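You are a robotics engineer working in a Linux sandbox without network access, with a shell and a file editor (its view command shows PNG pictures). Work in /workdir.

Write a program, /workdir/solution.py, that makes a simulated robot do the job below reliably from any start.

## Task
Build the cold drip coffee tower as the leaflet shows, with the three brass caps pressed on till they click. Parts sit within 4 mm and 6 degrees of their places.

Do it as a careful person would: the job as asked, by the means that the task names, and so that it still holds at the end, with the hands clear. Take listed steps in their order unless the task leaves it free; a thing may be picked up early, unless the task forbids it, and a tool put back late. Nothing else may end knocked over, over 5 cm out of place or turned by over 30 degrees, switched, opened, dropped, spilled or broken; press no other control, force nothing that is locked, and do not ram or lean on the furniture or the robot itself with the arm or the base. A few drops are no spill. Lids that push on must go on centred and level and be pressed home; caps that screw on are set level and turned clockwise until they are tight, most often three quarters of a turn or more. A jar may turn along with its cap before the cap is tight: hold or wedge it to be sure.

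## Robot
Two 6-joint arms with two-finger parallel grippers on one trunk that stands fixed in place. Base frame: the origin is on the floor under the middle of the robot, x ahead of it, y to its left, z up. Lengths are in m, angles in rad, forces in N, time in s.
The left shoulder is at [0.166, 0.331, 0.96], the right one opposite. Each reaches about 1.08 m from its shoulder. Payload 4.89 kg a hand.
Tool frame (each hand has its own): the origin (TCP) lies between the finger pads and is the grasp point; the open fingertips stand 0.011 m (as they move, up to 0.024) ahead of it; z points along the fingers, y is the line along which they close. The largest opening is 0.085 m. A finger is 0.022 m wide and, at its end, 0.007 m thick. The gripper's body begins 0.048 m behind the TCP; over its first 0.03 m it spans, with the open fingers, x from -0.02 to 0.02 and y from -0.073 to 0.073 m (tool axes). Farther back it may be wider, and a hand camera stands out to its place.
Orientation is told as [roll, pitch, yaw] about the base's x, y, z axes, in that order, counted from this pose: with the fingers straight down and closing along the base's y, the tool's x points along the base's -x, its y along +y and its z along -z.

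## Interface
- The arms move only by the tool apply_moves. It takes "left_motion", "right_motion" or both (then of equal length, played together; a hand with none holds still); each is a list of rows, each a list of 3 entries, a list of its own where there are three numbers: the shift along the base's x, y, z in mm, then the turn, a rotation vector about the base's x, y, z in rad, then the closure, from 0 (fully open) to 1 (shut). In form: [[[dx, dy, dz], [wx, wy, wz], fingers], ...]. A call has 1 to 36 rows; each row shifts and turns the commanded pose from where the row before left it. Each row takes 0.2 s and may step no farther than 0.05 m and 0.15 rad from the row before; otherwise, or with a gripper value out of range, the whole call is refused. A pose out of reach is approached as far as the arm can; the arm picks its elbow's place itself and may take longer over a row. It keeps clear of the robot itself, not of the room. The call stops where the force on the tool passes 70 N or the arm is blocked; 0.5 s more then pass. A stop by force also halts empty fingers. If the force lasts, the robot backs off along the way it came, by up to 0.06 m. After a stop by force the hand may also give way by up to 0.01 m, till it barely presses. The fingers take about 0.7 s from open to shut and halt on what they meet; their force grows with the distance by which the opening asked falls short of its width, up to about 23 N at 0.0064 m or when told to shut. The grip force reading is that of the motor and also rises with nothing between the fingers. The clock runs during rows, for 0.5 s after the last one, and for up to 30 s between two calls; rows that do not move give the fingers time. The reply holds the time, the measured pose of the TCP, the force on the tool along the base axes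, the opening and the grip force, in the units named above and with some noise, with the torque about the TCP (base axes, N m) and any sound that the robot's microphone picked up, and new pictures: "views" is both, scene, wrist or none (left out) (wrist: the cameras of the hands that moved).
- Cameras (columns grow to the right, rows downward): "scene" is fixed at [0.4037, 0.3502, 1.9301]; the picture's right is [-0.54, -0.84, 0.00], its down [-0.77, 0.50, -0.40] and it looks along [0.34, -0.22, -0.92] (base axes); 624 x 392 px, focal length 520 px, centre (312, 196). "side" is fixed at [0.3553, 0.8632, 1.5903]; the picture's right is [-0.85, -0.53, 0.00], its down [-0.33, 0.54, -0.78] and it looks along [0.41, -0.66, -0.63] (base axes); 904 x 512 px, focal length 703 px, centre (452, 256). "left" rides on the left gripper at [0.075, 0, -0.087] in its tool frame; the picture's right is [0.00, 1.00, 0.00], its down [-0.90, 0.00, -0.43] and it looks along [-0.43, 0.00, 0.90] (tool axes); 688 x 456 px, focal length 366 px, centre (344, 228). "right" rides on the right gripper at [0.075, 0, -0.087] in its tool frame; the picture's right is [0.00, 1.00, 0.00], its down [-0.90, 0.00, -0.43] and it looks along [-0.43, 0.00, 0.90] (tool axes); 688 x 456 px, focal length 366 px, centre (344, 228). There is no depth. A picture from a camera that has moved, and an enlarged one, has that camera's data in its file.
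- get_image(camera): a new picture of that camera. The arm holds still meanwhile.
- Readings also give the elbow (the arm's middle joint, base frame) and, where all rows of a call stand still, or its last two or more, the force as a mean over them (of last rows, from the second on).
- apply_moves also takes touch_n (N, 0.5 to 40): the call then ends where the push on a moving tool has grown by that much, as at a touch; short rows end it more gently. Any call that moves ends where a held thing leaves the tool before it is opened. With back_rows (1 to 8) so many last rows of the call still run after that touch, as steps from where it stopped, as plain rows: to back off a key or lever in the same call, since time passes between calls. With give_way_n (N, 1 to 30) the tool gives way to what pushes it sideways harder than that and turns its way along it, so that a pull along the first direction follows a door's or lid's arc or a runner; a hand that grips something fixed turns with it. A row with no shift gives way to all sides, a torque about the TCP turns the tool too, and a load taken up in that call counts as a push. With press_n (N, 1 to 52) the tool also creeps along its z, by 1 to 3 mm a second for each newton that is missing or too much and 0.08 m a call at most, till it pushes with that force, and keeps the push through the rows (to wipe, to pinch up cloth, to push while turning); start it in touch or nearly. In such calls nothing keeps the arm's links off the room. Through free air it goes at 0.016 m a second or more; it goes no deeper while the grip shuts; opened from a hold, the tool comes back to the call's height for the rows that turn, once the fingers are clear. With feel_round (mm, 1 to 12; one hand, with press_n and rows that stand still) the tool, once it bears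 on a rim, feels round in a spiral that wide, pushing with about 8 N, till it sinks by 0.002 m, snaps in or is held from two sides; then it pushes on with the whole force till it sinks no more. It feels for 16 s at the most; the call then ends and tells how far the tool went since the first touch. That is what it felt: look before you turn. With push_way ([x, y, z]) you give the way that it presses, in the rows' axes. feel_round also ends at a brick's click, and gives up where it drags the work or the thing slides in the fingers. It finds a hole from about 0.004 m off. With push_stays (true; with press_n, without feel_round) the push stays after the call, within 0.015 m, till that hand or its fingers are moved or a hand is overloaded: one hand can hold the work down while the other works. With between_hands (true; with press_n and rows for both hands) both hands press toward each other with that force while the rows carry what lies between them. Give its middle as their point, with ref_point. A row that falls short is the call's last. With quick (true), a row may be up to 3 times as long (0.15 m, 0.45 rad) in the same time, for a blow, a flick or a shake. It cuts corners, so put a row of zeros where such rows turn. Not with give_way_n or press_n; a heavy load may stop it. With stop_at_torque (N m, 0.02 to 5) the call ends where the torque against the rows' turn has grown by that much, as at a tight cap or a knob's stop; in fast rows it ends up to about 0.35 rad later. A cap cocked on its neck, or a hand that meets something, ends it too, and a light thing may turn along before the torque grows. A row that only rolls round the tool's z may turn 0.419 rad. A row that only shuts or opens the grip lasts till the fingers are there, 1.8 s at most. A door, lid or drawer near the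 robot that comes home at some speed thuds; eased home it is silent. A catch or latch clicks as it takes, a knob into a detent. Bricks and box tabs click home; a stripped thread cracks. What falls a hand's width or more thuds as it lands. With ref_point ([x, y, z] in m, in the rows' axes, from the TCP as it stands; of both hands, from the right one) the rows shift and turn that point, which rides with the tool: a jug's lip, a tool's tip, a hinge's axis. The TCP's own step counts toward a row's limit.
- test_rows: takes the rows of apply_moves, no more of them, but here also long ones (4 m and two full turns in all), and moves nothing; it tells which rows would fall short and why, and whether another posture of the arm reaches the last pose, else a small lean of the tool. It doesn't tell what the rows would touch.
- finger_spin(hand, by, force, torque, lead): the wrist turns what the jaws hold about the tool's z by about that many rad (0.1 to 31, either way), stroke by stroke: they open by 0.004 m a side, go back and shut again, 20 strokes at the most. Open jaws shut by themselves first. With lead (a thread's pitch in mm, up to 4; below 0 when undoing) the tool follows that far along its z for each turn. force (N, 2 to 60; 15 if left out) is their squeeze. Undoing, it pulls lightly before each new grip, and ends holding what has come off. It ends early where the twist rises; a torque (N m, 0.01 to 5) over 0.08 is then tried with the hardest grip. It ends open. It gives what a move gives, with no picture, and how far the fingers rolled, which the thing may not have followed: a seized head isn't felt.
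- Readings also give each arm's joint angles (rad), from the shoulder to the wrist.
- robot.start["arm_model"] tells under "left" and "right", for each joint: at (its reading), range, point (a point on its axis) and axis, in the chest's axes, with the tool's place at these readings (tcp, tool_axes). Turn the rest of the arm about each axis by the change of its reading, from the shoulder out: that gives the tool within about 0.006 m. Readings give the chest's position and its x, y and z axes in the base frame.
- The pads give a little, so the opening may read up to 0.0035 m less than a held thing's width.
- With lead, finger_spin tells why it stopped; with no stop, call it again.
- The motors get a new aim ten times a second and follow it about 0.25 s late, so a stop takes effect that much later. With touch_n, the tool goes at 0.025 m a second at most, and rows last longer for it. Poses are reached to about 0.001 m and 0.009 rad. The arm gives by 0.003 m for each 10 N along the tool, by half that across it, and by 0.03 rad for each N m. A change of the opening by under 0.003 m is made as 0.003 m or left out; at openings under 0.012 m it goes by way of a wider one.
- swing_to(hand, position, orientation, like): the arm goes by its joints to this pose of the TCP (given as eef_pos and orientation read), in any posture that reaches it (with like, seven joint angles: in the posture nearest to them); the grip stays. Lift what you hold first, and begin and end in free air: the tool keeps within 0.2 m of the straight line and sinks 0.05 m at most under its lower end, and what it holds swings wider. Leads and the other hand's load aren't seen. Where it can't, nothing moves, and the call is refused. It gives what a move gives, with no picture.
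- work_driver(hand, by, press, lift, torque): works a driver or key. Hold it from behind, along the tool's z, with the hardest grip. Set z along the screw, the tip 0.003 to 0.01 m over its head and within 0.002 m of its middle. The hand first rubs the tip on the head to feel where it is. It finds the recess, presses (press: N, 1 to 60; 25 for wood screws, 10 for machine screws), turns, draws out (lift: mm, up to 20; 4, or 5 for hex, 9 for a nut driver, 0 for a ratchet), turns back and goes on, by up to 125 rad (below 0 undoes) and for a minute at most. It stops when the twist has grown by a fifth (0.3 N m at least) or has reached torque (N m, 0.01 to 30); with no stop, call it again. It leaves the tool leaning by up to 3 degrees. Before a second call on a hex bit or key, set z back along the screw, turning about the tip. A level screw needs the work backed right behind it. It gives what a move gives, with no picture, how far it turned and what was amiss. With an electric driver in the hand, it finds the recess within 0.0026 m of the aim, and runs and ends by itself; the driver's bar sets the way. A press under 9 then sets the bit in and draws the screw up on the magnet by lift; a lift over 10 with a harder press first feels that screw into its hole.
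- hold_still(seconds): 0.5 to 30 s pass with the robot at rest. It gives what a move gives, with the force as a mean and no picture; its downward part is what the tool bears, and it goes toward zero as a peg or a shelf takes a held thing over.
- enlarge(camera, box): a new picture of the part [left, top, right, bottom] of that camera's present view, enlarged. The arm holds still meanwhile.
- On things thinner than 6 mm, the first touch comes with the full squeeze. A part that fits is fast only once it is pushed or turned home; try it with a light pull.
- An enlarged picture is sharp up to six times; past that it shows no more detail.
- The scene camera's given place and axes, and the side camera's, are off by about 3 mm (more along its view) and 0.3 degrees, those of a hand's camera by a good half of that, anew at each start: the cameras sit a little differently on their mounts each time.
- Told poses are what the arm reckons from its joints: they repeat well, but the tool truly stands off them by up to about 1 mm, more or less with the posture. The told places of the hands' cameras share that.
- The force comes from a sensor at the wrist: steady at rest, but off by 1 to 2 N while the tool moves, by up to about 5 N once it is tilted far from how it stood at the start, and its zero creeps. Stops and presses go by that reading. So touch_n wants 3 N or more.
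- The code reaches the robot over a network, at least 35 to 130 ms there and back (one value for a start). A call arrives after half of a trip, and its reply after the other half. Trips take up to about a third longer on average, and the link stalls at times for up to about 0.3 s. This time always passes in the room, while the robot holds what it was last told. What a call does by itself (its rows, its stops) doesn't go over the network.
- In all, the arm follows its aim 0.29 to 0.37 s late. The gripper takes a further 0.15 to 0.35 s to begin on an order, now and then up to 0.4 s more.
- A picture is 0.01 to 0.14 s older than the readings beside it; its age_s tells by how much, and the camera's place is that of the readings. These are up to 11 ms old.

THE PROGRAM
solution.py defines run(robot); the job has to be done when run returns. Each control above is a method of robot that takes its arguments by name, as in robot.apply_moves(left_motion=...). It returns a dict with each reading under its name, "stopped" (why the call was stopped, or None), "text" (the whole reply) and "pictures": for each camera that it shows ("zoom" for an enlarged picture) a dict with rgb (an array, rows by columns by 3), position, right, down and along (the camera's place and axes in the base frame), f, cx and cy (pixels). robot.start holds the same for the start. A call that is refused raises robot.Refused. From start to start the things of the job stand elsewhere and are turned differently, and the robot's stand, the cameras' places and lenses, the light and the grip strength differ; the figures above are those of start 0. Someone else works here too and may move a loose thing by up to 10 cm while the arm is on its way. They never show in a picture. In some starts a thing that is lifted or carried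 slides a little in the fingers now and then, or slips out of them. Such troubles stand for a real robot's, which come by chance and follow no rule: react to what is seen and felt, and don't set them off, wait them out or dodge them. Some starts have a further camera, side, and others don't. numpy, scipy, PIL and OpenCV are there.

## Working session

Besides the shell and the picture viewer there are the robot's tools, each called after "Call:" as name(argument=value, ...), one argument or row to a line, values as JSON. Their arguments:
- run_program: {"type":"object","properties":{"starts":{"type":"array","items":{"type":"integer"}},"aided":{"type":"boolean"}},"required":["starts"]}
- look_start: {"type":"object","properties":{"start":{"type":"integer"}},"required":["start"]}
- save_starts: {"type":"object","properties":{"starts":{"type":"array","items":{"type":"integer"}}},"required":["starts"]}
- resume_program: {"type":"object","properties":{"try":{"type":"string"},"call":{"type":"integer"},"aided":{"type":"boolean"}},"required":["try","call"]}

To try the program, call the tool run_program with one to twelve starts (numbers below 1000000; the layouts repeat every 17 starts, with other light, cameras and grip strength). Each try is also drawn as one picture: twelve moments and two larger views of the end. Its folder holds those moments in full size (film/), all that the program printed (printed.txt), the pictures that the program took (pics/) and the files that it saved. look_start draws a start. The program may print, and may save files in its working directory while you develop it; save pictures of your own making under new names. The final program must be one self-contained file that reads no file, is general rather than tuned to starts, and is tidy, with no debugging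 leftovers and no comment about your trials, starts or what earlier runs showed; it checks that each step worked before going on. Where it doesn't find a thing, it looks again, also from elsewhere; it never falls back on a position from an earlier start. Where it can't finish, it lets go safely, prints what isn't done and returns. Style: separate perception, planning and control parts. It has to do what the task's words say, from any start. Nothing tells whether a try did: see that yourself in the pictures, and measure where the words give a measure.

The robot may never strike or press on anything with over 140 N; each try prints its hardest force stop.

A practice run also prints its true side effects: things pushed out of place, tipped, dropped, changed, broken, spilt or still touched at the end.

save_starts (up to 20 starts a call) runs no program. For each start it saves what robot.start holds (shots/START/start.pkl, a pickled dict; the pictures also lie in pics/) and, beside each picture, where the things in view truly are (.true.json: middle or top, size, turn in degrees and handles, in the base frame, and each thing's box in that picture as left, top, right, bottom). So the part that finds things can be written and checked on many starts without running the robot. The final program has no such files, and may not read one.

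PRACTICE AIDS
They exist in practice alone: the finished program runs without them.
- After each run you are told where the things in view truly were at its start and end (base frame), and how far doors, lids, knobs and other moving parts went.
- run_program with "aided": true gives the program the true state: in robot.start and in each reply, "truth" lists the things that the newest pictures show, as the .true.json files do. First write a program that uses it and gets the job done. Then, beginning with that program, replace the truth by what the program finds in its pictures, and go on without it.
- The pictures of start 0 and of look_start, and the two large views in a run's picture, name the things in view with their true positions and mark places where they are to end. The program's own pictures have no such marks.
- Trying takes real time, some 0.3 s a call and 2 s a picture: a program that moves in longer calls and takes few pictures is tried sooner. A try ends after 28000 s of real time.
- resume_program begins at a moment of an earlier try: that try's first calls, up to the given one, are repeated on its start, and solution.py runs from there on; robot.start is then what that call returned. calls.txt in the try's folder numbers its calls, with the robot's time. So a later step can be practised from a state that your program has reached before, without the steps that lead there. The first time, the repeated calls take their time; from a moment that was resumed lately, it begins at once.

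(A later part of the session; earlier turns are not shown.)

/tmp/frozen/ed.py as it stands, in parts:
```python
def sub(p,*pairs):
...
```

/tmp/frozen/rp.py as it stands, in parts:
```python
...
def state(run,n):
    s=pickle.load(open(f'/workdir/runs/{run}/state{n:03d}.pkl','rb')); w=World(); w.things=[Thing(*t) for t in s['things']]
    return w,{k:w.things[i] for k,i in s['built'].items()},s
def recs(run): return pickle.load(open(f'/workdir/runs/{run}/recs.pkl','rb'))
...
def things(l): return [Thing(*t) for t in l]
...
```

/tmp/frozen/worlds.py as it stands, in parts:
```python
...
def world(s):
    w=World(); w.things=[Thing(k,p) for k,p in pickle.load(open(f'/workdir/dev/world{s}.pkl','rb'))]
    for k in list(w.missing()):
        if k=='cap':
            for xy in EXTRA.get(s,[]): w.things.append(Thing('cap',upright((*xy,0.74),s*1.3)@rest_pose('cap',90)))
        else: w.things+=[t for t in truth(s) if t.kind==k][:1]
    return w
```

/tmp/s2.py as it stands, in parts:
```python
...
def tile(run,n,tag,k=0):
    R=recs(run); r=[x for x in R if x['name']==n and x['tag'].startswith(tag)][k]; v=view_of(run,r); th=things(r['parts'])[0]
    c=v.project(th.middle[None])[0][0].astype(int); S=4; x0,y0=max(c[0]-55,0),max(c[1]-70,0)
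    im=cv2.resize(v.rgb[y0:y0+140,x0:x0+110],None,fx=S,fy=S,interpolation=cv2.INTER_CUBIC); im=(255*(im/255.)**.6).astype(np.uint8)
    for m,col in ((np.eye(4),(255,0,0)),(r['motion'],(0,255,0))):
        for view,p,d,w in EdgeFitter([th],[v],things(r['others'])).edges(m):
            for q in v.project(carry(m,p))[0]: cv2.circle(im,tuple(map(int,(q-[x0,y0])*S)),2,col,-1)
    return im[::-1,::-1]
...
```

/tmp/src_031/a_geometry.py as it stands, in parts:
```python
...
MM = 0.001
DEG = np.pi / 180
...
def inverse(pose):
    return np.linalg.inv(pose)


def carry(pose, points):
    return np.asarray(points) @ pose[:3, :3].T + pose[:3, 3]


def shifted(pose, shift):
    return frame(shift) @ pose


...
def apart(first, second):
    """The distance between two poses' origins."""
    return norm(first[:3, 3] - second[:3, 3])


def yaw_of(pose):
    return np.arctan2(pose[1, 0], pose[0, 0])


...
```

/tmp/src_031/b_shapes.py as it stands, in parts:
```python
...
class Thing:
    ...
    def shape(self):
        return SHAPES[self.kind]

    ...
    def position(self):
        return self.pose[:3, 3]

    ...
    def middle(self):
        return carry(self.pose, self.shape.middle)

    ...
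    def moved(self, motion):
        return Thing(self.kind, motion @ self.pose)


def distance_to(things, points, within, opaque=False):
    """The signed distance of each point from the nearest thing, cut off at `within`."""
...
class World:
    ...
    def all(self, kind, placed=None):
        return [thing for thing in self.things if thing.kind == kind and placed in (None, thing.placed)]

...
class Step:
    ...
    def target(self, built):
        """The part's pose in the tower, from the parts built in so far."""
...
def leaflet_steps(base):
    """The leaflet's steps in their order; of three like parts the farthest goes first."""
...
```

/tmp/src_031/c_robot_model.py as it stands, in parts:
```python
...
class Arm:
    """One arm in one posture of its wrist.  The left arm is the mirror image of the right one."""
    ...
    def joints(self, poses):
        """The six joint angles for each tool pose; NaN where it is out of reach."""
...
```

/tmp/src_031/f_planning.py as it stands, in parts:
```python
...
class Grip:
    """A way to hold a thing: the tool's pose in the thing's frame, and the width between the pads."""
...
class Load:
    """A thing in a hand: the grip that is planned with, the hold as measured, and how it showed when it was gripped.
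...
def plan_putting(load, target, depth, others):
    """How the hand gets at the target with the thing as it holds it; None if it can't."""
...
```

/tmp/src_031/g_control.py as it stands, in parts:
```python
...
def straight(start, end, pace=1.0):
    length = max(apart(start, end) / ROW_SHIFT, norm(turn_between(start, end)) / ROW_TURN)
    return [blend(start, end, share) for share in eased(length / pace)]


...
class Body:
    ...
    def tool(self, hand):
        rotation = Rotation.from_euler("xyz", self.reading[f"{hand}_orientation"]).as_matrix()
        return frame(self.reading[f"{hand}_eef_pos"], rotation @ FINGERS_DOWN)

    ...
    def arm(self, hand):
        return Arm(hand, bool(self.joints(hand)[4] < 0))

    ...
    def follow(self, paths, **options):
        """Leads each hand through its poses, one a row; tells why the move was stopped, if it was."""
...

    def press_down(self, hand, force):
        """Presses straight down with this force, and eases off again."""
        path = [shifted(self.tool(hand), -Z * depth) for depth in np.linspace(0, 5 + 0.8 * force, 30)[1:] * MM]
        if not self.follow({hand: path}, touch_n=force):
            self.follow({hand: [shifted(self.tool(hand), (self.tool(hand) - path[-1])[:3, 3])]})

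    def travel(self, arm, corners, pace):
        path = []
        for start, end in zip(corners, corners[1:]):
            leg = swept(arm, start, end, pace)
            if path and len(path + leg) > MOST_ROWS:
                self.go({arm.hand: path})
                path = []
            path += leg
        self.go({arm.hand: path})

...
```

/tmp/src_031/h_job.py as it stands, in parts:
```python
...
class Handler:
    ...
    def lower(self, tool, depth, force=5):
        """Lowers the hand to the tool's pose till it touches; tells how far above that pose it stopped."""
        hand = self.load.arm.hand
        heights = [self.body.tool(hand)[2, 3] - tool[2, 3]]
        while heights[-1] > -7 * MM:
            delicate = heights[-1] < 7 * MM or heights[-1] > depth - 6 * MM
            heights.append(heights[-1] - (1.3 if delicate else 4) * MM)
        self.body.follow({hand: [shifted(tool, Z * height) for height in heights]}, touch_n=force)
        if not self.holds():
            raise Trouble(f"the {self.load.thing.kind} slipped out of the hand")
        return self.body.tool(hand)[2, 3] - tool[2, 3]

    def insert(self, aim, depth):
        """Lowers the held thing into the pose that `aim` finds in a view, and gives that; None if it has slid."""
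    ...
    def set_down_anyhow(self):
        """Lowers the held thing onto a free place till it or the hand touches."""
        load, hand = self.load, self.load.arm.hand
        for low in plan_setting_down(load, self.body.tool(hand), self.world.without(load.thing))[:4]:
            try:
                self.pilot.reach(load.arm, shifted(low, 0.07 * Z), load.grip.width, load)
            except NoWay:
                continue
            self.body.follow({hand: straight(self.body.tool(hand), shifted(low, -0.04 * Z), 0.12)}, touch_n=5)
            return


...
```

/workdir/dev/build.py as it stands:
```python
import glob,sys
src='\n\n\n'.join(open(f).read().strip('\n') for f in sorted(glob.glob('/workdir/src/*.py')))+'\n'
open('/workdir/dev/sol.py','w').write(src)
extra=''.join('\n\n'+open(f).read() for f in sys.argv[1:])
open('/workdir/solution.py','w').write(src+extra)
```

View /tmp/v.png

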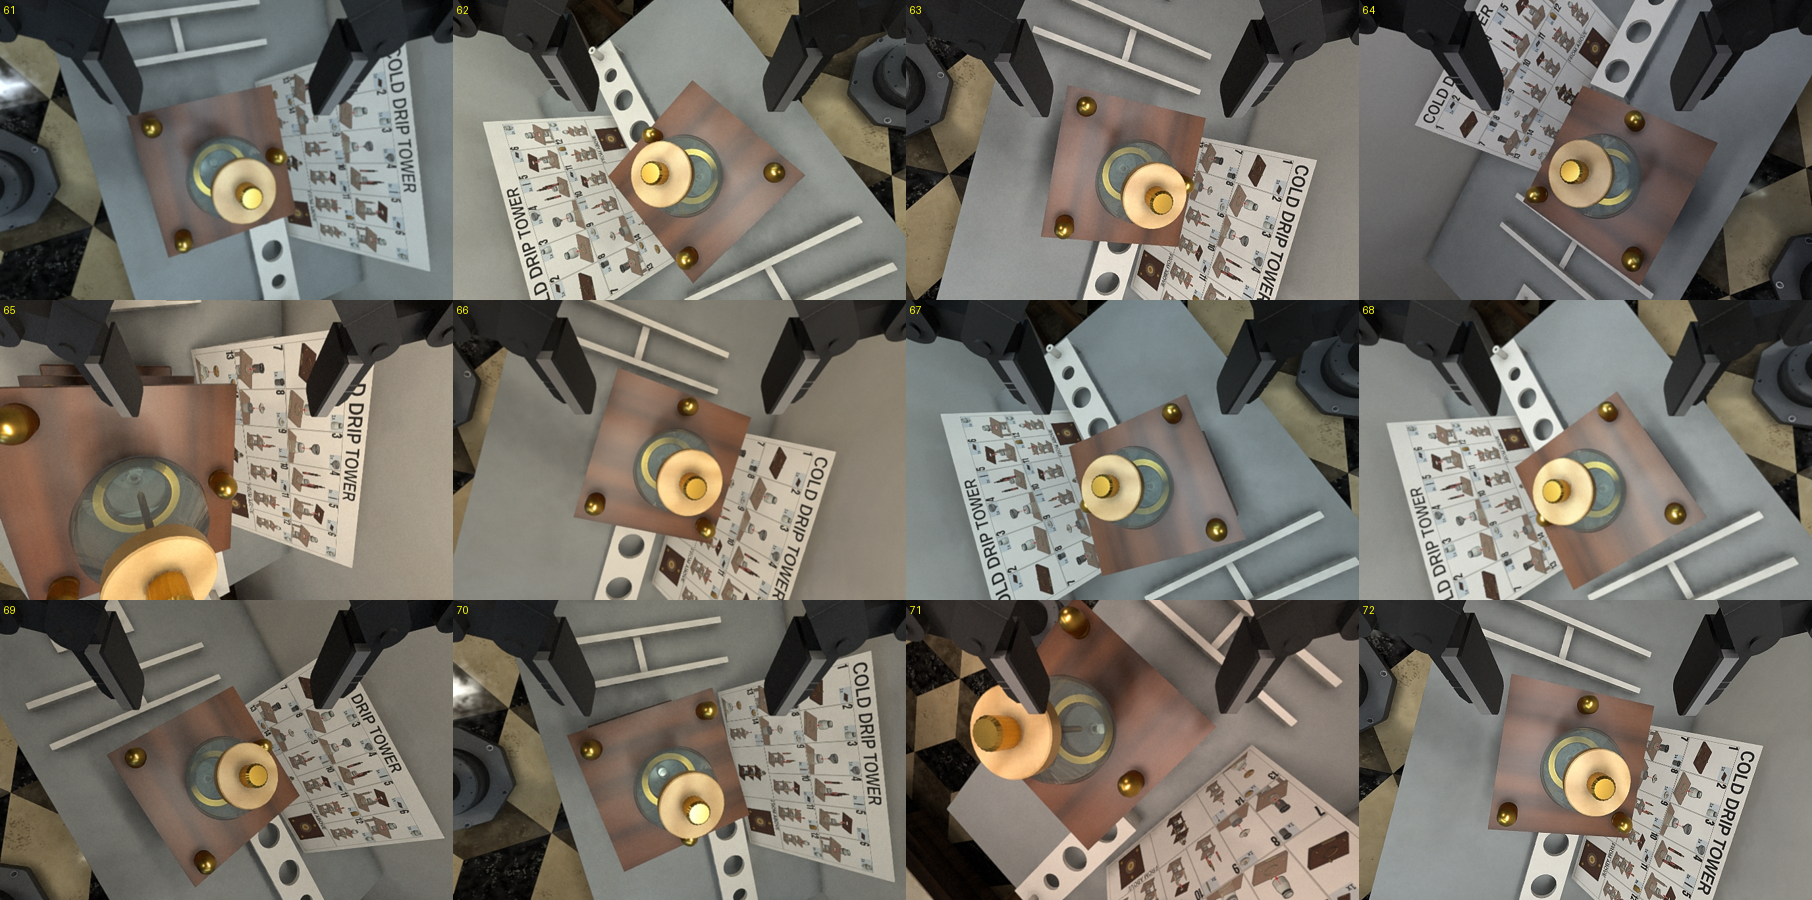

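```bash
cd /workdir; grep -A22 -B14 "didn't arrive" runs/032_start62/log.txt | cut -c1-180; grep -A16 -B10 "didn't arrive" runs/032_start72/log.txt | cut -c1-180; cat > /tmp/s3.py <<'E'
import sys; sys.path.insert(0,'/tmp'); from s2 import *
run='032_start62'
T=[tile(run,'right22','pre'),tile(run,'right23','pre'),tile(run,'right24','grasp'),tile(run,'right25','SLID')]
cv2.imwrite('/tmp/v.png',np.hstack(T)[...,::-1])
E
python /tmp/s3.py
```

```text
      verify left78 cap 1 d [0.3 0.2 0. ] w0.0 sup 0.84 n 39 lean 0.0 
STEP globe #372 t=959 real=1624 cpu=89
  plan globe [ 949.3 -165.5  833. ] r30/h131/2.1
      pre c0.09 right40 globe 1 d [ 0.3 -0.2  0. ] w0.0 sup 0.61 n 0 lean 0.0 
      grasp right41 globe 1 d [ 0.1 -0.1  0. ] w0.0 sup 0.57 n 319 lean 0.0 
    shut #380 52.0 24.5
      fit_illusion right41 globe 1 d [ 0.4  0.1 -0.4] w0.0 sup 0.60 n 215 lean 0.0 
      hand right42 globe 1 d [ 0.1 -0.2 -0.1] w0.1 sup 0.58 n 211 lean 0.1 
      hand right43 globe 1 d [ 0.  -0.2 -0.2] w0.1 sup 0.61 n 212 lean 0.2 
      fit_bearers right43 cap 9 d [ 0.7 -0.1  0. ] w0.1 sup 0.62 n 284 lean 0.0 
      fit_bearers right43 plate 1 d [-0.2  0.2  0. ] w0.0 sup 0.80 n 87 lean 0.0 
    #386 t=998 {'touch_n': 5} | stopped in row 17 (right hand): touch {} F [1.1, -0.9, -1.6] z 1134.6
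    lowered to 12.4 lateral [0.2 0.1]
    lowered to 0.0 lateral [-0.7 -0.3]
  !! #389 the right hand didn't arrive (None)
STEP stopper #389 t=1005 real=1710 cpu=92
  plan stopper [ 712.8 -443.4  749.5] r22/h29/3.3
      pre c0.98 right44 stopper 1 d [-0.3 -0.6  0. ] w0.0 sup 0.80 n 0 lean 0.0 
      grasp right45 stopper 1 d [-0.3 -0.   0. ] w0.0 sup 0.84 n 155 lean 0.0 
    shut #396 57.7 25.3
      fit_illusion right45 stopper 1 d [ 0.7 -0.2 -0.5] w0.0 sup 0.87 n 101 lean 0.0 
      hand right46 stopper 1 d [-0.1 -0.  -0.3] w0.1 sup 0.81 n 99 lean 0.3 
      hand right47 stopper 1 d [-0.  -0.  -0.3] w0.1 sup 0.82 n 98 lean 0.2 
      fit_bearers right47 globe 1 d [-0.1  0.2  0. ] w0.0 sup 0.63 n 319 lean 0.0 
      fit_bearers right47 globe 1 d [-0.  0.  0.] w0.0 sup 0.64 n 319 lean 0.0 
    #403 t=1041 {'touch_n': 5} | stopped in row 15 (right hand): touch {} F [1.7, -0.8, 0.7] z 1132.9
    lowered to -0.9 lateral [-0.1 -0.1]
      verify right48 stopper 1 d [-0.9 -0.2  0. ] w0.0 sup 0.74 n 142 lean 0.0 
STEP needle #406 t=1046 real=1769 cpu=93
  plan needle [ 949.5 -415.1  803. ] r38/h130/4.0
      pre c0.90 right49 needle 1 d [-0.2 -0.3  0. ] w0.0 sup 0.85 n 0 lean 0.0 
      grasp right50 needle 1 d [-0.7  0.1  0. ] w0.0 sup 0.74 n 56 lean 0.0 
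    shut #413 19.5 24.6
      fit_illusion right50 needle 1 d [ 0.5 -0.1 -0.4] w0.0 sup 0.77 n 40 lean 0.0 
      hand right51 needle 1 d [ 0.1 -0.5 -0.1] w0.2 sup 0.94 n 79 lean 0.1 
      hand right52 needle 1 d [ 0.7 -0.3 -0.1] w0.3 sup 0.91 n 79 lean 0.7 
      fit_bearers right52 stopper 9 d [-0.  0.  0.] w0.1 sup 0.56 n 182 lean 0.0 
    #272 t=680 {'touch_n': 18} | stopped in row 22 (right hand): touch {'heard': 'snap'} F [2.2, 0.0, 4.2] z 1049.5
      verify right36 cap 1 d [1.2 0.4 0. ] w0.0 sup 0.69 n 67 lean 0.0 
STEP cap 0 #275 t=685 real=1256 cpu=71
  plan cap [ 790.6 -145.5  751. ] r90/h15/4.3
      pre c0.97 right37 cap 1 d [ 0.5 -0.6  0. ] w1.9 sup 0.78 n 0 lean 90.0 
      grasp right38 cap 1 d [0.6 0.2 0. ] w1.6 sup 0.76 n 86 lean 90.0 
    shut #281 22.1 33.8
      fit_illusion right38 cap 1 d [ 0.4  0.1 -0.6] w0.0 sup 0.77 n 61 lean 90.0 
      hand right39 cap 1 d [-0.1  0.1 -0.1] w0.2 sup 0.83 n 50 lean 90.2 
    #284 t=706 {} | stopped in row 5 (right hand): the held thing left the tool {} F [0.3, 0.0, 0.4] z 796.8
  !! #284 the right hand didn't arrive (stopped in row 5 (right hand): the held thing left the tool; the commanded pose is now the measured one)
  look [891.7  40.8 762.3] 104 ('left54', array([892.9, 315.1, 956.8])) {'cap': 1}
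      verify left54 base 1 d [ 0.5 -0.3  0. ] w0.0 sup 0.68 n 138 lean 0.0 
  look [ 820.  -144.2  752. ] 19 ('right40', array([ 731.4, -143.9,  996.5])) {'cap': 1}
      best [ 813.3 -170.5  746.8] lean 90 104(10)
  look [ 813.  -170.3  745.6] 14 ('right41', array([ 862.9, -200. ,  905.8])) {'cap': 1}
      best [ 812.1 -169.2  749.1] lean 90 94(10) 109(10)
      sight cap [ 812.5 -169.1  748.1] lean 90 yaw 68 sup 0.60 col 0.95 ov 0.95 
  SEARCH 290 cap from [ 821.  -146.8  750.1] looks 2 cpu 9 found [(array([ 812.5, -169.1,  748.1]), 90)] truth []
STEP cap 0 #296 t=744 real=1341 cpu=83
  plan cap [ 812.5 -169.1  748.1] r90/h15/5.5
      pre c0.97 right42 cap 1 d [ 0.7  0.6 -0. ] w1.4 sup 0.71 n 0 lean 90.0 
      grasp right43 cap 1 d [0.5 1.  0. ] w0.2 sup 0.72 n 87 lean 90.0 
    shut #303 21.499999999999996 33.7
      fit_illusion right43 cap 1 d [-0.1 -0.2  0.3] w0.0 sup 0.81 n 61 lean 90.0 
      hand right44 cap 1 d [-0.1  0.   0.3] w0.2 sup 0.79 n 50 lean 89.9 
      hand right45 cap 1 d [-0.3 -0.   0.5] w0.4 sup 0.77 n 50 lean 0.1 
```

View /tmp/v.png

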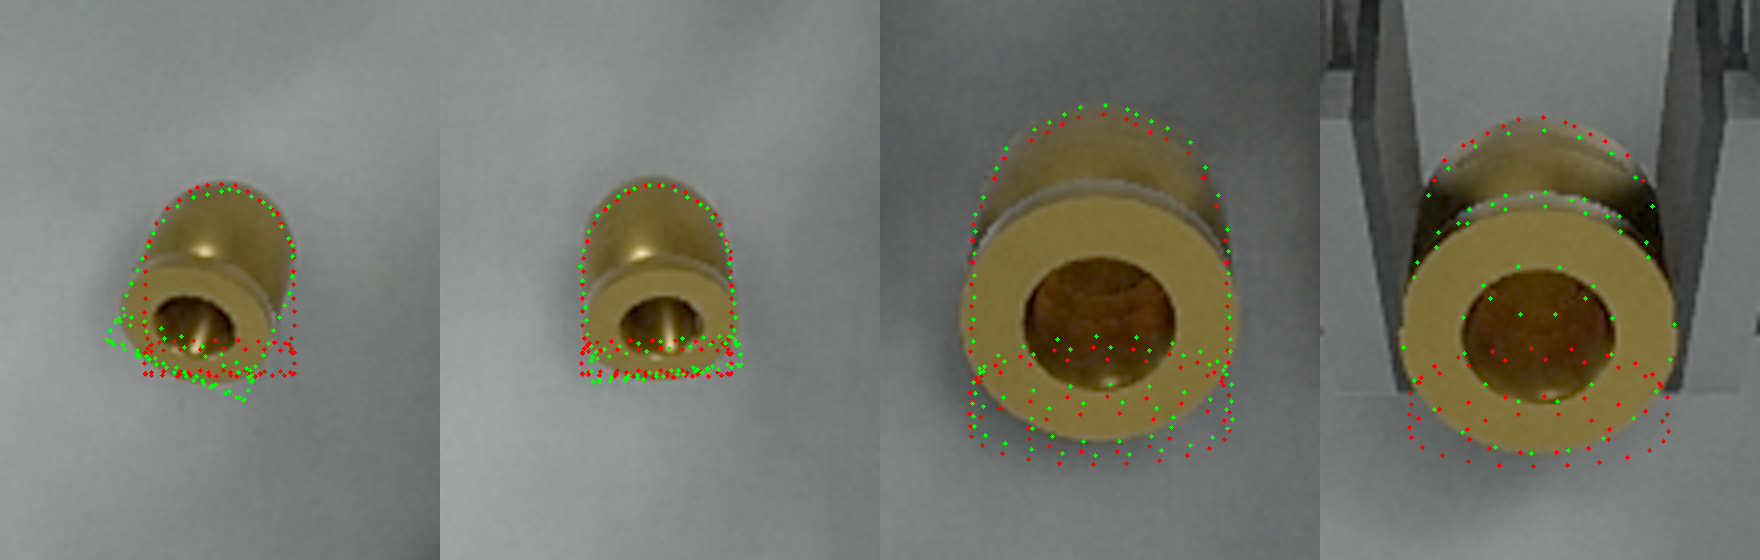

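```bash
cd /workdir; cat src/c_robot_model.py | sed -n 1,137p; sed -n 384,392p runs/032_start62/calls.txt
```

```text
# ============================================================================
# Models: the robot's shape and kinematics
# ============================================================================

FULL_OPENING = 0.0852
FINGERS_DOWN = np.diag([-1.0, 1.0, -1.0])
CAMERA_PITCH = 25.49 * DEG
# The hand camera in the tool frame; its axes are the picture's right, its down and the view.
CAMERA_MOUNT = frame((0.075, 0, -0.087), np.array([
    [0, -np.cos(CAMERA_PITCH), -np.sin(CAMERA_PITCH)], [1, 0, 0],
    [0, -np.sin(CAMERA_PITCH), np.cos(CAMERA_PITCH)]]))


def fingertip(opening):
    """How far the fingertips stand ahead of the TCP."""
    return np.sqrt(0.05715 ** 2 - (opening / 2 - 0.0055) ** 2) - 0.0325


def pad_gap(thing, tool, opening):
    """The gap between a thing and the nearer pad's face; below zero where it is pressed in."""
    faces = grid(steps(11, 1.375) * MM, [-opening / 2, opening / 2], fingertip(opening) - np.r_[0:37:2] * MM)
    return thing.shape.distance(carry(inverse(thing.pose) @ tool, faces), 5 * MM).min()


@cache
def hand_balls(opening):
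    """Balls (x, y, z, radius) that fill the hand, in the tool frame; the pads' come first."""
    half, tip = opening / 2 / MM, fingertip(opening) / MM
    pads = [(x, half + 3.7, tip - back, 3.7) for x in (-7.3, -2.4, 2.4, 7.3) for back in (3.7, 9, 15, 22, 29, 35)]
    pads += [(x, half + y, tip - 0.5, 0.5) for x in (-10.5, 10.5) for y in (0.5, 6.5)]
    links = [(x, half + 9, tip - back, 5) for x in (-3.5, 3.5) for back in (10, 18, 26, 34)]
    elbow = np.array([np.interp(half, (0, 12, 28, 43), (56, 59, 63, 64)),
                      np.interp(half, (0, 12, 28, 43), (-64, -69, -78, -87))])
    knuckle, heel = np.array([half + 25, tip - 49]), np.array([half + 8, tip - 44])
    for x in (-8, 8):
        links += [(x, *(knuckle + share * (elbow - knuckle)), 7.5) for share in np.linspace(0, 1, 5)]
        links += [(x, *(heel + knuckle) / 2, 7.5)]
        links += [(1.5 * x, *(heel + share * ([13, -78] - heel)), 7.5) for share in np.linspace(0, 0.75, 4)]
    body = [(x, y, -59, 11) for x in (-9, 9) for y in (-13, 0, 13)]
    body += [(0, y, -80, 21) for y in (-24, 0, 24)] + [(0, y, -82, 13) for y in (-48, 48)]
    body += [(x, y, -112, 15) for x, y, _ in circle(25, 0, 8)]
    body += [(0, 0, z, 42) for z in (-140, -170, -200, -230, -255, -274)]
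    body += [(x, y, -285, 22) for x, y, _ in circle(25, 0, 6)]
    body += [(x, y, z, 10) for x in (-36, -46) for y in (-7, 7) for z in (-90, -102, -114)]
    body += [(79, 0, -100, 23), (58, 0, -112, 11), (45, 0, -119, 11)]
    mirrored = [[(x, side * y, z, r) for side in (1, -1) for x, y, z, r in balls] for balls in (pads, links)]
    return np.array(mirrored[0] + mirrored[1] + body) * MM


PAD_BALLS = 56


def placed_balls(poses, balls):
    """The balls at each of the poses: an array of poses by balls by (x, y, z, radius)."""
    centres = balls[..., :3] @ poses[:, :3, :3].transpose(0, 2, 1) + poses[:, None, :3, 3]
    return np.concatenate([centres, np.broadcast_to(balls[..., 3:], centres.shape[:2] + (1,))], -1)


@dataclass(frozen=True)
class Arm:
    """One arm in one posture of its wrist.  The left arm is the mirror image of the right one."""
    hand: str
    flipped: bool = False

    SHOULDER = np.array([0.06, -0.42, 0.96])
    UPPER_ARM, FOREARM, ASIDE, WRIST, HAND = 0.425, 0.392, 0.134, 0.1, 0.242
    LIMITS = np.array([(-2.9, 2.9), (-1.6, 1.9), (0.3, 2.75), (-1.1, 4.7), (-2.85, 2.85), (-2.98, 2.98)]).T

    @property
    def mirror(self):
        return np.diag([1, 1 if self.hand == "right" else -1, 1, 1.0])

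    @property
    def threshold(self):
        """Joint angles in free air, from which the wrist is swung into its other posture."""
        return np.array([-0.75, 0.0, 1.6, 0.2, -0.55 if self.flipped else 0.55, 0.0])

    @staticmethod
    def plane(swing):
        """The level directions along and across the arm."""
        along = np.stack([np.cos(swing), np.sin(swing), 0 * swing], -1)
        return along, np.cross(Z, along)

    def joints(self, poses):
        """The six joint angles for each tool pose; NaN where it is out of reach."""
        poses, sign = self.mirror @ poses @ self.mirror, -1 if self.flipped else 1
        side, pointing = poses[:, :3, 0], poses[:, :3, 2]
        wrist = poses[:, :3, 3] - self.HAND * pointing - self.SHOULDER
        with np.errstate(invalid="ignore"):
            swing = np.arctan2(wrist[:, 1], wrist[:, 0]) - np.arcsin(self.ASIDE / norm(wrist[:, :2]))
            along, across = self.plane(swing)
            slope = np.arctan2(np.sum(pointing * along, 1), pointing[:, 2]) % (2 * np.pi) - sign * np.pi / 2
            link = np.sin(slope)[:, None] * along + np.cos(slope)[:, None] * Z
            out, up = np.sum((wrist - self.WRIST * link) * along, 1), (wrist - self.WRIST * link)[:, 2]
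            bend = (out ** 2 + up ** 2 - self.UPPER_ARM ** 2 - self.FOREARM ** 2) / (2 * self.UPPER_ARM * self.FOREARM)
            elbow = np.arccos(bend)
            lift = np.arctan2(out, up) - np.arctan2(self.FOREARM * np.sin(elbow), self.UPPER_ARM + self.FOREARM * bend)
            roll = np.arctan2(np.sum(side * np.cross(link, pointing), 1), -np.sum(side * link, 1))
            joints = np.c_[swing, lift, elbow, lift + elbow + np.pi / 2 - slope,
                           sign * np.arccos(np.sum(pointing * across, 1)), roll]
        allowed = np.all((joints > self.LIMITS[0]) & (joints < self.LIMITS[1]), 1) & (np.abs(joints[:, 4]) > 0.3)
        return np.where(allowed[:, None], joints, np.nan)

    def chain(self, joints):
        """The directions of the upper arm, the forearm, the wrist's link and across the arm."""
        along, across = self.plane(joints[:, 0])
        lift, elbow, pitch = joints[:, 1:4].T
        slopes = lift, lift + elbow, lift + elbow + np.pi / 2 - pitch
        return *(np.sin(slope)[:, None] * along + np.cos(slope)[:, None] * Z for slope in slopes), across

    def poses(self, joints):
        upper, fore, link, across = self.chain(joints)
        yaw, roll = joints[:, 4:5], joints[:, 5:6]
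        pointing = np.cos(yaw) * across + np.sin(yaw) * np.cross(across, link)
        side = np.sin(roll) * np.cross(link, pointing) - np.cos(roll) * link
        poses = np.tile(np.eye(4), (len(joints), 1, 1))
        poses[:, :3] = np.stack([side, np.cross(pointing, side), pointing,
                                 self.SHOULDER + self.UPPER_ARM * upper + self.FOREARM * fore + self.ASIDE * across
                                 + self.WRIST * link + self.HAND * pointing], -1)
        return self.mirror @ poses @ self.mirror

    def balls(self, joints):
        """Balls that fill the arm's links, for each set of joint angles; the wrist's come last."""
        rim = circle(0.025, 0, 6)[:, :2]
        shares = [(s, 0, 0, 0.138, 0, 0.062) for s in np.linspace(0.2, 1, 6)] + [(1, 0, 0, 0.06, 0, 0.062)]
        shares += [(1, s, 0, 0.007, 0, 0.06 if s < 0.1 else 0.044) for s in np.linspace(0, 1, 10)]
        shares += [(1, 1, 0, aside, 0, 0.044) for aside in (-0.015, 0.05, 0.09)]
        shares += [(1, 1, up / self.WRIST, -0.036, out, 0.022) for up, out in rim]
        shares += [(1, 1, -0.036 / self.WRIST, self.ASIDE + aside, out, 0.022) for aside, out in rim]
        shares += [(1, 1, s, self.ASIDE, 0, 0.044) for s in (-0.15, 0.25, 0.65, 1)]
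        shares = np.array(shares) * [self.UPPER_ARM, self.FOREARM, self.WRIST, 1, 1, 1]
        *_, link, across = chain = self.chain(joints)
        centres = self.SHOULDER + np.einsum("bk,knj->nbj", shares[:, :5], [*chain, np.cross(across, link)])
        radii = np.broadcast_to(shares[:, 5:], centres.shape[:2] + (1,))
        return np.concatenate([centres @ self.mirror[:3, :3], radii], -1)


384 992.0 s apply_moves
385 993.5 s apply_moves
386 997.5 s apply_moves
387 1000.7 s apply_moves
388 1002.8 s apply_moves
389 1005.4 s apply_moves
390 1006.8 s apply_moves
391 1010.9 s apply_moves
392 1011.9 s apply_moves
```

```bash
cd /workdir; cat > /tmp/s4.py <<'E'
import sys; sys.path.insert(0,'/workdir/dev')
from rp import *
np.set_printoptions(precision=3,suppress=True,linewidth=200)
def check(run,name,n,target=None):
    w,built,s=state(run,n); r=[x for x in recs(run) if x['name']==name and x['tag'] in('hand','SLID')][0]
    hand=name.rstrip('0123456789'); tool=r['camera']@inverse(s['mounts'][hand]); arm=Arm(hand)
    th=things(r['parts'])[0].moved(r['motion']); hold=inverse(th.pose)@tool
    print(name,'joints',arm.joints(tool[None])[0],'tool',tool[:3,3],tool[:3,2])
    step=[x for x in leaflet_steps(built['base']) if x.name==target][0]; T=step.target(built)
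    ld=Load(th,arm,Grip(hold,{'globe':.0536,'cap':.022}[th.kind]),hold,1,np.zeros(3))
    acc=plan_putting(ld,T,step.depth*MM,things(r['others']))
    for sh in (acc.loaded_way,0*Z,acc.empty_way/2,acc.empty_way): print(sh,arm.joints(shifted(acc.tool,sh)[None])[0])
check('032_start62','right43',372,'globe')
check('027_start48','right32',277,'cap 0')
E
python /tmp/s4.py; grep -c "didn't arrive (None)" runs/02[3-8]*/log.txt runs/032*/log.txt | grep -v ":0"
```

```text
right43 joints [0.387 0.737 0.68  1.941 1.59  0.036] tool [0.827 0.032 1.175] [ 0.47   0.17  -0.866]
[0.    0.    0.054] [0.386 0.743 0.664 1.927 1.588 0.033]
[0. 0. 0.] [0.386 0.726 0.831 2.078 1.588 0.033]
[-0.023 -0.009  0.043] [0.387 0.654 0.842 2.017 1.589 0.034]
[-0.047 -0.017  0.087] [0.389 0.592 0.833 1.945 1.59  0.035]
right32 joints [nan nan nan nan nan nan] tool [0.806 0.126 1.074] [ 0.435 -0.108 -0.894]
runs/025_start16/log.txt:1
runs/025_start4/log.txt:1
runs/027_start48/log.txt:2
runs/032_start62/log.txt:1Traceback (most recent call last):
  File "/tmp/s4.py", line 14, in <module>
    check('027_start48','right32',277,'cap 0')
    ~~~~~^^^^^^^^^^^^^^^^^^^^^^^^^^^^^^^^^^^^^
  File "/tmp/s4.py", line 12, in check
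    for sh in (acc.loaded_way,0*Z,acc.empty_way/2,acc.empty_way): print(sh,arm.joints(shifted(acc.tool,sh)[None])[0])
               ^^^^^^^^^^^^^^
AttributeError: 'NoneType' object has no attribute 'loaded_way'
```

```bash
cd /workdir; python - <<'E'
import sys; sys.path.insert(0,'dev')
from ed import sub
sub('src/g_control.py',
(('    def press_down(self, hand, force):','    def travel(self'),'''    def push(self, hand, path, force):
        """Follows a path till the hand pushes with this force, and eases off again."""
        if not self.follow({hand: path}, touch_n=force) and apart(self.tool(hand), path[-1]) > 2 * MM:
            self.follow({hand: [shifted(self.tool(hand), (self.tool(hand) - path[-1])[:3, 3])]})

    def press_down(self, hand, force):
        depths = np.linspace(0, 5 + 0.8 * force, 30)[1:] * MM
        self.push(hand, [shifted(self.tool(hand), -Z * depth) for depth in depths], force)

'''))
sub('src/h_job.py',
('self.body.follow({hand: [shifted(tool, Z * height) for height in heights]}, touch_n=force)','self.body.push(hand, [shifted(tool, Z * height) for height in heights], force)'),
('self.body.follow({hand: straight(self.body.tool(hand), shifted(low, -0.04 * Z), 0.12)}, touch_n=5)','self.body.push(hand, straight(self.body.tool(hand), shifted(low, -0.04 * Z), 0.12), 5)'))
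E
python dev/build.py dev/dbg.py; cat /tmp/t23.py; sed -n 200,384p src/b_shapes.py
```

```text
import sys,time; sys.path.insert(0,'/workdir/dev')
from worlds import *
def tilt(g): 
    z=g.hold[:3,2]; x=g.hold[:3,0]; return 'E' if abs(g.hold[2,1])>.9 else round(np.degrees(np.arctan2(-x[2],-z[2])))
def desc(p): return '+'.join(f'{x.arm.hand[0]}{"F"*x.arm.flipped}{tilt(x.grip)}/{x.cost:.1f}' for x in p) or 'FAIL'
for s in map(int,sys.argv[1:]):
    w=world(s); w0=[Thing(t.kind,t.pose) for t in w.things]; built={'base':w.all('base')[0]}; line=[]; t0=time.time()
    for st in leaflet_steps(built['base']):
        T=st.target(built); c=sorted(w.all(st.kind,False),key=lambda t:t.position[0])
        if not c: line.append(st.kind+' NONE'); continue
        th=c[0]; p=plan_transfers(th,w.without(th),T,st.depth*MM); d=desc(p)
        if not p or p[0].cost>6:
            i=w.things.index(th); d+=f'{th.middle[:2].round(2)}'+'>'+desc(plan_transfers(w0[i],w0[:i]+w0[i+1:],T,st.depth*MM,w.without(th)))
        if 'FAIL' in d or len(p)>1 or p[0].cost>5.5: line.append(st.name[:3]+':'+d)
        th.pose=T; th.placed=True; built[st.name]=th
    print(s,built['base'].position[:2].round(2),round(yaw_of(built['base'].pose)/DEG),'%.0fs'%(time.time()-t0),' '.join(line),flush=True)
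                                      (6, 25), (0, 25)])),
    "cap": Shape(Lathe("brass", [(0, 17), (6.2, 17), (6.2, 0), (11, 0), (11, 3), (10.2, 4.2), (11, 6), (11, 18),
                                 (8.8, 23.5), (3.5, 27.5), (0, 28)])),
    "globe": Shape(glass([(3, 0), (5, 0), (6, 9), (27, 21), (27, 40), (42.5, 57), (46, 75), (41, 93), (26.8, 109),
                          (26.8, 122), (24.5, 122), (24.5, 108), (39, 92), (44, 75), (40.5, 58), (25, 41),
                          (25, 22), (3, 10)]), band("brass", 27, 34, 34, 39)),
    "stopper": Shape(Lathe("beech", [(4, 0), (21.5, 0), (23.6, 2.5), (23.6, 7), (29, 7), (29, 18), (28, 19),
                                     (5.8, 19), (4, 16)])),
    "needle": Shape(Lathe("brass", [(0, 0), (1.5, 0), (3, 5), (3, 100), (10, 100), (10, 114), (8, 116), (0, 116)])),
    "glass rack": Shape(Block("white", (90, 330, 10), (0, 0, 56),
                              holes=[(0, 115, 28.5), (0, 15, 28.5), (0, -70, 20), (0, -135, 4)]),
                        Block(None, (90, 10, 56), (0, -160, 0), trust=0.3),
                        Block(None, (90, 10, 56), (0, 160, 0), trust=0.3),
                        band(None, 4, 10, 66, 105, (0, -135, 0))),
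    "post rack": Shape(Block("white", (170, 110, 10)), *[Lathe(None, [(0, 0), (5, 0), (5, 15), (0, 15)], slot, 0)
                                                         for slot in POST_SLOTS]),
    "stand": Shape(*[Block("white", (210, 12, STAND_HEIGHT), (0, y, 0)) for y in (-45, 45)]),
    "leaflet": Shape(Block("white", (297, 420, 4))),
}
# What tells the square boards' quarter turns apart.
SHAPES["base marks"] = Shape(*SHAPES["base"].solids[2:])
SHAPES["plate marks"] = Shape(*[Lathe(None, [(0, 11.8), (6, 12), (0, 12)], (x, y, 0)) for x, y in PINS])

# For the things that aren't round: the turn about the upright after which they look much the same.
YAW_PERIODS = {"base": np.pi / 2, "plate": np.pi / 2, "glass rack": np.pi, "post rack": np.pi, "stand": np.pi,
               "leaflet": 2 * np.pi}


@cache
def rest_pose(kind, lean=0):
    """The pose of a thing that rests on a level at this lean (degrees), with its middle over the origin."""
    pose, shape = turn(Y * lean * DEG), SHAPES[kind]
    return shifted(pose, -carry(pose, shape.hull)[:, 2].min() * Z - carry(pose, shape.middle) * [1, 1, 0])


# The leans (degrees) at which things come to rest on a level after a fall, the likeliest first.
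REST_LEANS = {"long post": (90, 0), "short post": (90, 0), "carafe": (102, 90, 0, 180), "funnel": (48, 180, 0),
              "chamber": (75, 102, 60, 180, 0), "sieve": (85, 0, 180), "spreader": (0, 145, 180), "cap": (90, 0),
              "globe": (68, 80, 110, 180, 0), "stopper": (0, 180, 90), "needle": (86, 0), "plate": (0,), "base": (0,)}


# ============================================================================
# Models: the things on the table, and the leaflet's steps
# ============================================================================

# The height of the table top, the x of its near edge, and the y of its sides.
TABLE_HEIGHT, TABLE_EDGE, TABLE_SIDE = 0.74, 0.6, 0.6


@dataclass(eq=False)
class Thing:
    """A part of the kit or a fixture; `placed` once it is built into the tower."""
    kind: str
    pose: np.ndarray
    placed: bool = False

    @property
    def shape(self):
        return SHAPES[self.kind]

    @property
    def position(self):
        return self.pose[:3, 3]

    @property
    def middle(self):
        return carry(self.pose, self.shape.middle)

    @property
    def bottom(self):
        return carry(self.pose, self.shape.hull)[:, 2].min()

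    def moved(self, motion):
        return Thing(self.kind, motion @ self.pose)


def distance_to(things, points, within, opaque=False):
    """The signed distance of each point from the nearest thing, cut off at `within`."""
    distance, (x, y, z) = np.full(len(points), float(within)), points.T.copy()
    for thing in things:
        box = carry(thing.pose, thing.shape.box)
        low, high = box.min(0) - within, box.max(0) + within
        near = np.flatnonzero((z < high[2]) & (y > low[1]) & (y < high[1]) & (x > low[0]) & (x < high[0]))
        if len(near):
            local = (points[near] - thing.position) @ thing.pose[:3, :3]
            distance[near] = np.minimum(distance[near], thing.shape.distance(local, within, opaque))
    return distance


def let_down(thing, others, most):
    """The thing after a straight fall of at most so far, till it bears on the table or on one of the others."""
    falls = np.arange(0, most, 0.5 * MM)
    points = (carry(thing.pose, thing.shape.skin) - np.outer(falls, Z)[:, None]).reshape(-1, 3)
    room = np.minimum(distance_to(others, points, 2 * MM), points[:, 2] - TABLE_HEIGHT).reshape(len(falls), -1).min(1)
    return thing.moved(frame(-Z * falls[np.cumprod(room > min(room[0], 0) - 0.3 * MM).sum() - 1]))


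# What is to be found, in the order in which one thing's pixels are best told from the next one's.
KIT = {"base": 1, "plate": 2, "leaflet": 1, "glass rack": 1, "short post": 3, "long post": 3, "globe": 1,
       "funnel": 1, "needle": 1, "sieve": 1, "chamber": 1, "carafe": 1, "stopper": 1, "spreader": 1, "cap": 3}
FIXTURES = ("leaflet", "glass rack", "post rack", "stand")


class World:
    """The things on the table as far as they are known, and the lost ones as they would lie after a straight fall."""

    def __init__(self, things=()):
        self.things, self.lost = list(things), []

    def all(self, kind, placed=None):
        return [thing for thing in self.things if thing.kind == kind and placed in (None, thing.placed)]

    def without(self, *things):
        return [thing for thing in self.things if thing not in things]

    def missing(self):
        return {kind: count - len(self.all(kind)) for kind, count in KIT.items() if len(self.all(kind)) < count}

    def lose(self, thing):
        self.things.remove(thing)
        self.lost.append(let_down(thing, self.things, 0.4))

    def free_slots(self, kind):
        """The empty places in racks and on stands that are made for this kind of thing."""
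        if kind == "plate":
            slots = [stand.pose @ frame(Z * STAND_HEIGHT * MM) for stand in self.all("stand")]
        elif kind.endswith("post"):
            slots = [rack.pose @ frame(np.array(slot) * MM) for rack in self.all("post rack") for slot in POST_SLOTS]
        elif kind in RACK_SLOTS:
            slots = [rack.pose @ frame(np.array(RACK_SLOTS[kind]) * MM) for rack in self.all("glass rack")]
        else:
            slots = []
        taken = [thing.position for thing in self.things if thing.kind not in FIXTURES]
        return [slot for slot in slots if all(norm(position - slot[:3, 3]) > 20 * MM for position in taken)]

    def add(self, thing):
        """Adds a thing, and the stand or rack that it shows the place of."""
        self.things.append(thing)
        on_stand = abs(thing.position[2] - TABLE_HEIGHT - STAND_HEIGHT * MM) < 5 * MM
        if thing.kind == "plate" and on_stand and len(self.all("stand")) < KIT["plate"]:
            pose = upright(np.r_[thing.position[:2], TABLE_HEIGHT], yaw_of(thing.pose) + np.pi / 2)
            self.things.append(Thing("stand", pose))
        posts = self.all("long post") + self.all("short post")
        if len(posts) == len(POST_SLOTS) and not self.all("post rack"):
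            places = np.array([post.position[:2] for post in posts])
            lengthwise = np.linalg.svd(places - places.mean(0))[2][0]
            pose = upright(np.r_[places.mean(0), TABLE_HEIGHT], np.arctan2(*lengthwise[::-1]))
            self.things.append(Thing("post rack", pose))


@dataclass(frozen=True)
class Step:
    """A step of the leaflet: a kind of part, what bears it, its foot's place on that (mm) and how deep it goes in."""
    name: str
    kind: str
    bearers: tuple
    seat: tuple
    depth: float

    def target(self, built):
        """The part's pose in the tower, from the parts built in so far."""
        feet = np.array([carry(built[name].pose, np.array(self.seat) * MM) for name in self.bearers])
        if len(feet) == 1:
            return upright(feet[0])
        holes = np.array(PINS) * MM @ [1, 1j]
        yaw = np.angle(np.vdot(holes - holes.mean(), feet[:, :2] @ [1, 1j]))
        return upright(feet.mean(0), yaw) @ frame((-holes.mean().real, -holes.mean().imag, 0))


def leaflet_steps(base):
    """The leaflet's steps in their order; of three like parts the farthest goes first."""
    corners = sorted(range(3), key=lambda k: -carry(base.pose, np.r_[PINS[k], 0] * MM)[0])
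    return [Step("carafe", "carafe", ("base",), (0, 0, 20), 4),
            Step("funnel", "funnel", ("carafe",), (0, 0, 56), 26),
            *[Step(f"long post {k}", "long post", ("base",), (*PINS[k], 20), 15) for k in corners],
            Step("lower plate", "plate", tuple(f"long post {k}" for k in range(3)), (0, 0, 135), 27),
            Step("chamber", "chamber", ("lower plate",), (0, 0, -33), 45),
            Step("sieve", "sieve", ("chamber",), (0, 0, 30), 50),
            Step("spreader", "spreader", ("sieve",), (0, 0, 55), 7),
            *[Step(f"short post {k}", "short post", (f"long post {k}",), (0, 0, 147), 15) for k in corners],
            Step("upper plate", "plate", tuple(f"short post {k}" for k in range(3)), (0, 0, 105), 27),
            *[Step(f"cap {k}", "cap", (f"short post {k}",), (0, 0, 117), 15) for k in corners],
            Step("globe", "globe", ("upper plate",), (0, 0, -22), 34),
            Step("stopper", "stopper", ("globe",), (0, 0, 115), 7),
            Step("needle", "needle", ("stopper",), (0, 0, -81), 100)]
```

```bash
cd /workdir; cat dev/worlds.py; cat > /tmp/l1.py <<'E'
import sys; sys.path.insert(0,'/workdir/dev')
from worlds import *
np.set_printoptions(precision=3,suppress=True,linewidth=220)
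LOOSE=('carafe','sieve','spreader','stopper','cap','chamber')
for s in range(17):
    w=world(s); y0=w.all('glass rack')[0].position[1]; b=w.all('base')[0]; lf=w.all('leaflet')[0]
    L=[t for t in w.things if t.kind in LOOSE and t.bottom<0.745]
    def gap(t): 
        o=[x for x in w.things if x is not t]; p=carry(t.pose,t.shape.skin); return distance_to(o,p,.2).min()
    print(s,'y0 %.2f'%y0,'base',b.position[:2]-[0,y0],round(yaw_of(b.pose)/DEG),'leaf',lf.position[:2]-[0,y0],' '.join('%s(%.2f,%.2f|%.0f)'%(t.kind[:3],t.middle[0],t.middle[1]-y0,gap(t)/MM) for t in L))
E
python /tmp/l1.py
```

```text
from data import *
EXTRA={4:[(0.778,-0.148)],6:[(1.011,-0.088)],8:[(0.817,-0.166)],12:[(0.856,-0.245)],16:[(0.811,-0.056),(0.875,-0.056)]}
def world(s):
    w=World(); w.things=[Thing(k,p) for k,p in pickle.load(open(f'/workdir/dev/world{s}.pkl','rb'))]
    for k in list(w.missing()):
        if k=='cap':
            for xy in EXTRA.get(s,[]): w.things.append(Thing('cap',upright((*xy,0.74),s*1.3)@rest_pose('cap',90)))
        else: w.things+=[t for t in truth(s) if t.kind==k][:1]
    return w
0 y0 -0.28 base [0.842 0.339] -89 leaf [1.112 0.211] sie(0.87,-0.01|9) cha(0.78,0.12|84) car(0.67,0.22|41) sto(0.64,-0.04|60) spr(0.80,-0.13|40) cap(0.67,0.05|61) cap(0.73,-0.13|40) cap(0.92,0.20|23)
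1 y0 -0.18 base [0.842 0.324] -86 leaf [1.105 0.2  ] sie(1.05,-0.08|30) cha(0.75,-0.08|64) car(0.68,0.30|33) sto(0.76,0.09|56) spr(0.82,-0.20|60) cap(0.67,0.09|53) cap(0.66,-0.05|64) cap(0.89,-0.11|34)
2 y0 -0.33 base [0.813 0.336] -175 leaf [1.101 0.227] sie(0.82,-0.16|45) cha(0.85,0.10|24) car(0.72,0.09|62) sto(0.70,-0.15|72) spr(0.85,-0.07|45) cap(0.66,0.29|24) cap(0.66,0.34|28) cap(0.78,0.00|61)
3 y0 -0.23 base [0.854 0.312] -90 leaf [1.11 0.22] sie(0.71,0.12|50) cha(0.81,-0.18|50) car(0.68,0.32|45) sto(0.68,-0.09|39) spr(0.71,-0.18|40) cap(0.82,0.15|48) cap(0.77,0.05|58) cap(0.65,0.19|52)
4 y0 -0.28 base [0.887 0.323] 7 leaf [1.105 0.215] sie(1.03,-0.16|6) car(0.71,0.09|37) sto(0.81,0.01|62) spr(0.84,-0.14|44) cap(0.71,-0.10|96) cap(0.69,0.32|87) cap(0.78,0.13|39)
5 y0 -0.28 base [0.881 0.329] -82 leaf [1.098 0.213] sie(0.83,0.02|50) car(0.83,0.15|37) sto(0.68,0.03|93) cap(0.77,-0.09|32) cap(0.80,-0.13|35) cap(0.65,0.42|25) spr(1.02,-0.12|21)
6 y0 -0.33 base [0.849 0.291] -83 leaf [1.111 0.209] sie(0.75,0.05|60) cha(0.85,-0.07|23) car(0.86,-0.19|18) sto(0.72,-0.06|60) spr(0.65,0.10|62) cap(0.71,0.21|39) cap(0.86,0.14|28) cap(1.01,0.24|19)
7 y0 -0.38 base [0.873 0.314] -75 leaf [1.104 0.22 ] sie(0.83,-0.09|45) cha(1.07,-0.06|41) car(0.84,0.09|36) sto(0.63,0.02|155) spr(0.83,-0.19|44) cap(0.65,0.33|33) cap(0.66,0.22|27) cap(0.66,0.28|33)
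8 y0 -0.28 base [0.858 0.337] -90 leaf [1.097 0.224] sie(0.93,-0.20|5) car(0.81,0.04|24) sto(0.83,-0.08|63) spr(0.68,-0.03|80) cap(0.68,0.33|68) cap(0.84,0.18|42) cap(0.82,0.12|23)
9 y0 -0.28 base [0.886 0.309] -155 leaf [1.113 0.209] sie(0.81,-0.11|67) cha(1.10,-0.15|69) car(0.67,0.32|20) sto(0.71,-0.04|69) spr(0.75,0.12|46) cap(0.74,-0.18|69) cap(0.69,0.39|20) cap(0.66,0.13|44)
10 y0 -0.28 base [0.833 0.299] -90 leaf [1.091 0.212] sie(0.78,-0.11|30) cha(0.68,0.04|46) car(0.79,0.04|37) sto(0.67,0.23|32) spr(0.69,-0.10|45) cap(0.79,-0.04|31) cap(0.65,-0.18|55) cap(0.70,0.38|19)
11 y0 -0.28 base [0.834 0.315] -165 leaf [1.094 0.206] sie(0.80,-0.04|57) cha(0.68,-0.02|56) car(0.79,0.13|36) sto(0.71,-0.16|80) spr(0.85,-0.16|32) cap(0.65,0.21|38) cap(0.66,0.28|38)
12 y0 -0.28 base [0.86  0.302] -85 leaf [1.104 0.186] sie(0.87,-0.17|4) car(0.69,0.01|92) sto(0.67,0.19|71) spr(0.78,0.13|34) cap(0.73,-0.13|98) cap(0.86,0.10|29) cap(0.85,0.05|28)
13 y0 -0.33 base [0.796 0.31 ] -179 leaf [1.098 0.21 ] sie(0.82,-0.12|43) cha(0.85,-0.02|20) car(0.79,0.14|22) sto(1.04,-0.13|22) spr(0.73,0.02|74) cap(0.89,-0.14|2) cap(0.73,0.17|23) cap(0.66,0.24|31)
14 y0 -0.28 base [0.868 0.324] -100 leaf [1.106 0.217] sie(0.69,0.17|35) car(0.68,0.32|27) sto(0.69,0.05|63) spr(0.84,0.08|51) cap(0.72,-0.06|81) cap(0.82,0.17|51) cap(0.69,0.24|27)
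15 y0 -0.28 base [0.924 0.335] -1 leaf [1.112 0.21 ] sie(0.79,0.10|45) car(0.73,0.38|32) sto(0.75,0.01|45) spr(0.67,0.18|88) cap(0.80,-0.07|59) cap(0.78,0.24|26) cap(0.66,0.42|33)
16 y0 -0.23 base [0.859 0.325] -101 leaf [1.096 0.195] sie(0.67,0.20|65) cha(0.82,-0.05|56) car(0.65,0.06|81) sto(1.07,-0.07|41) spr(0.88,-0.17|2) cap(0.73,-0.12|71) cap(0.81,0.18|43) cap(0.88,0.18|18)
```

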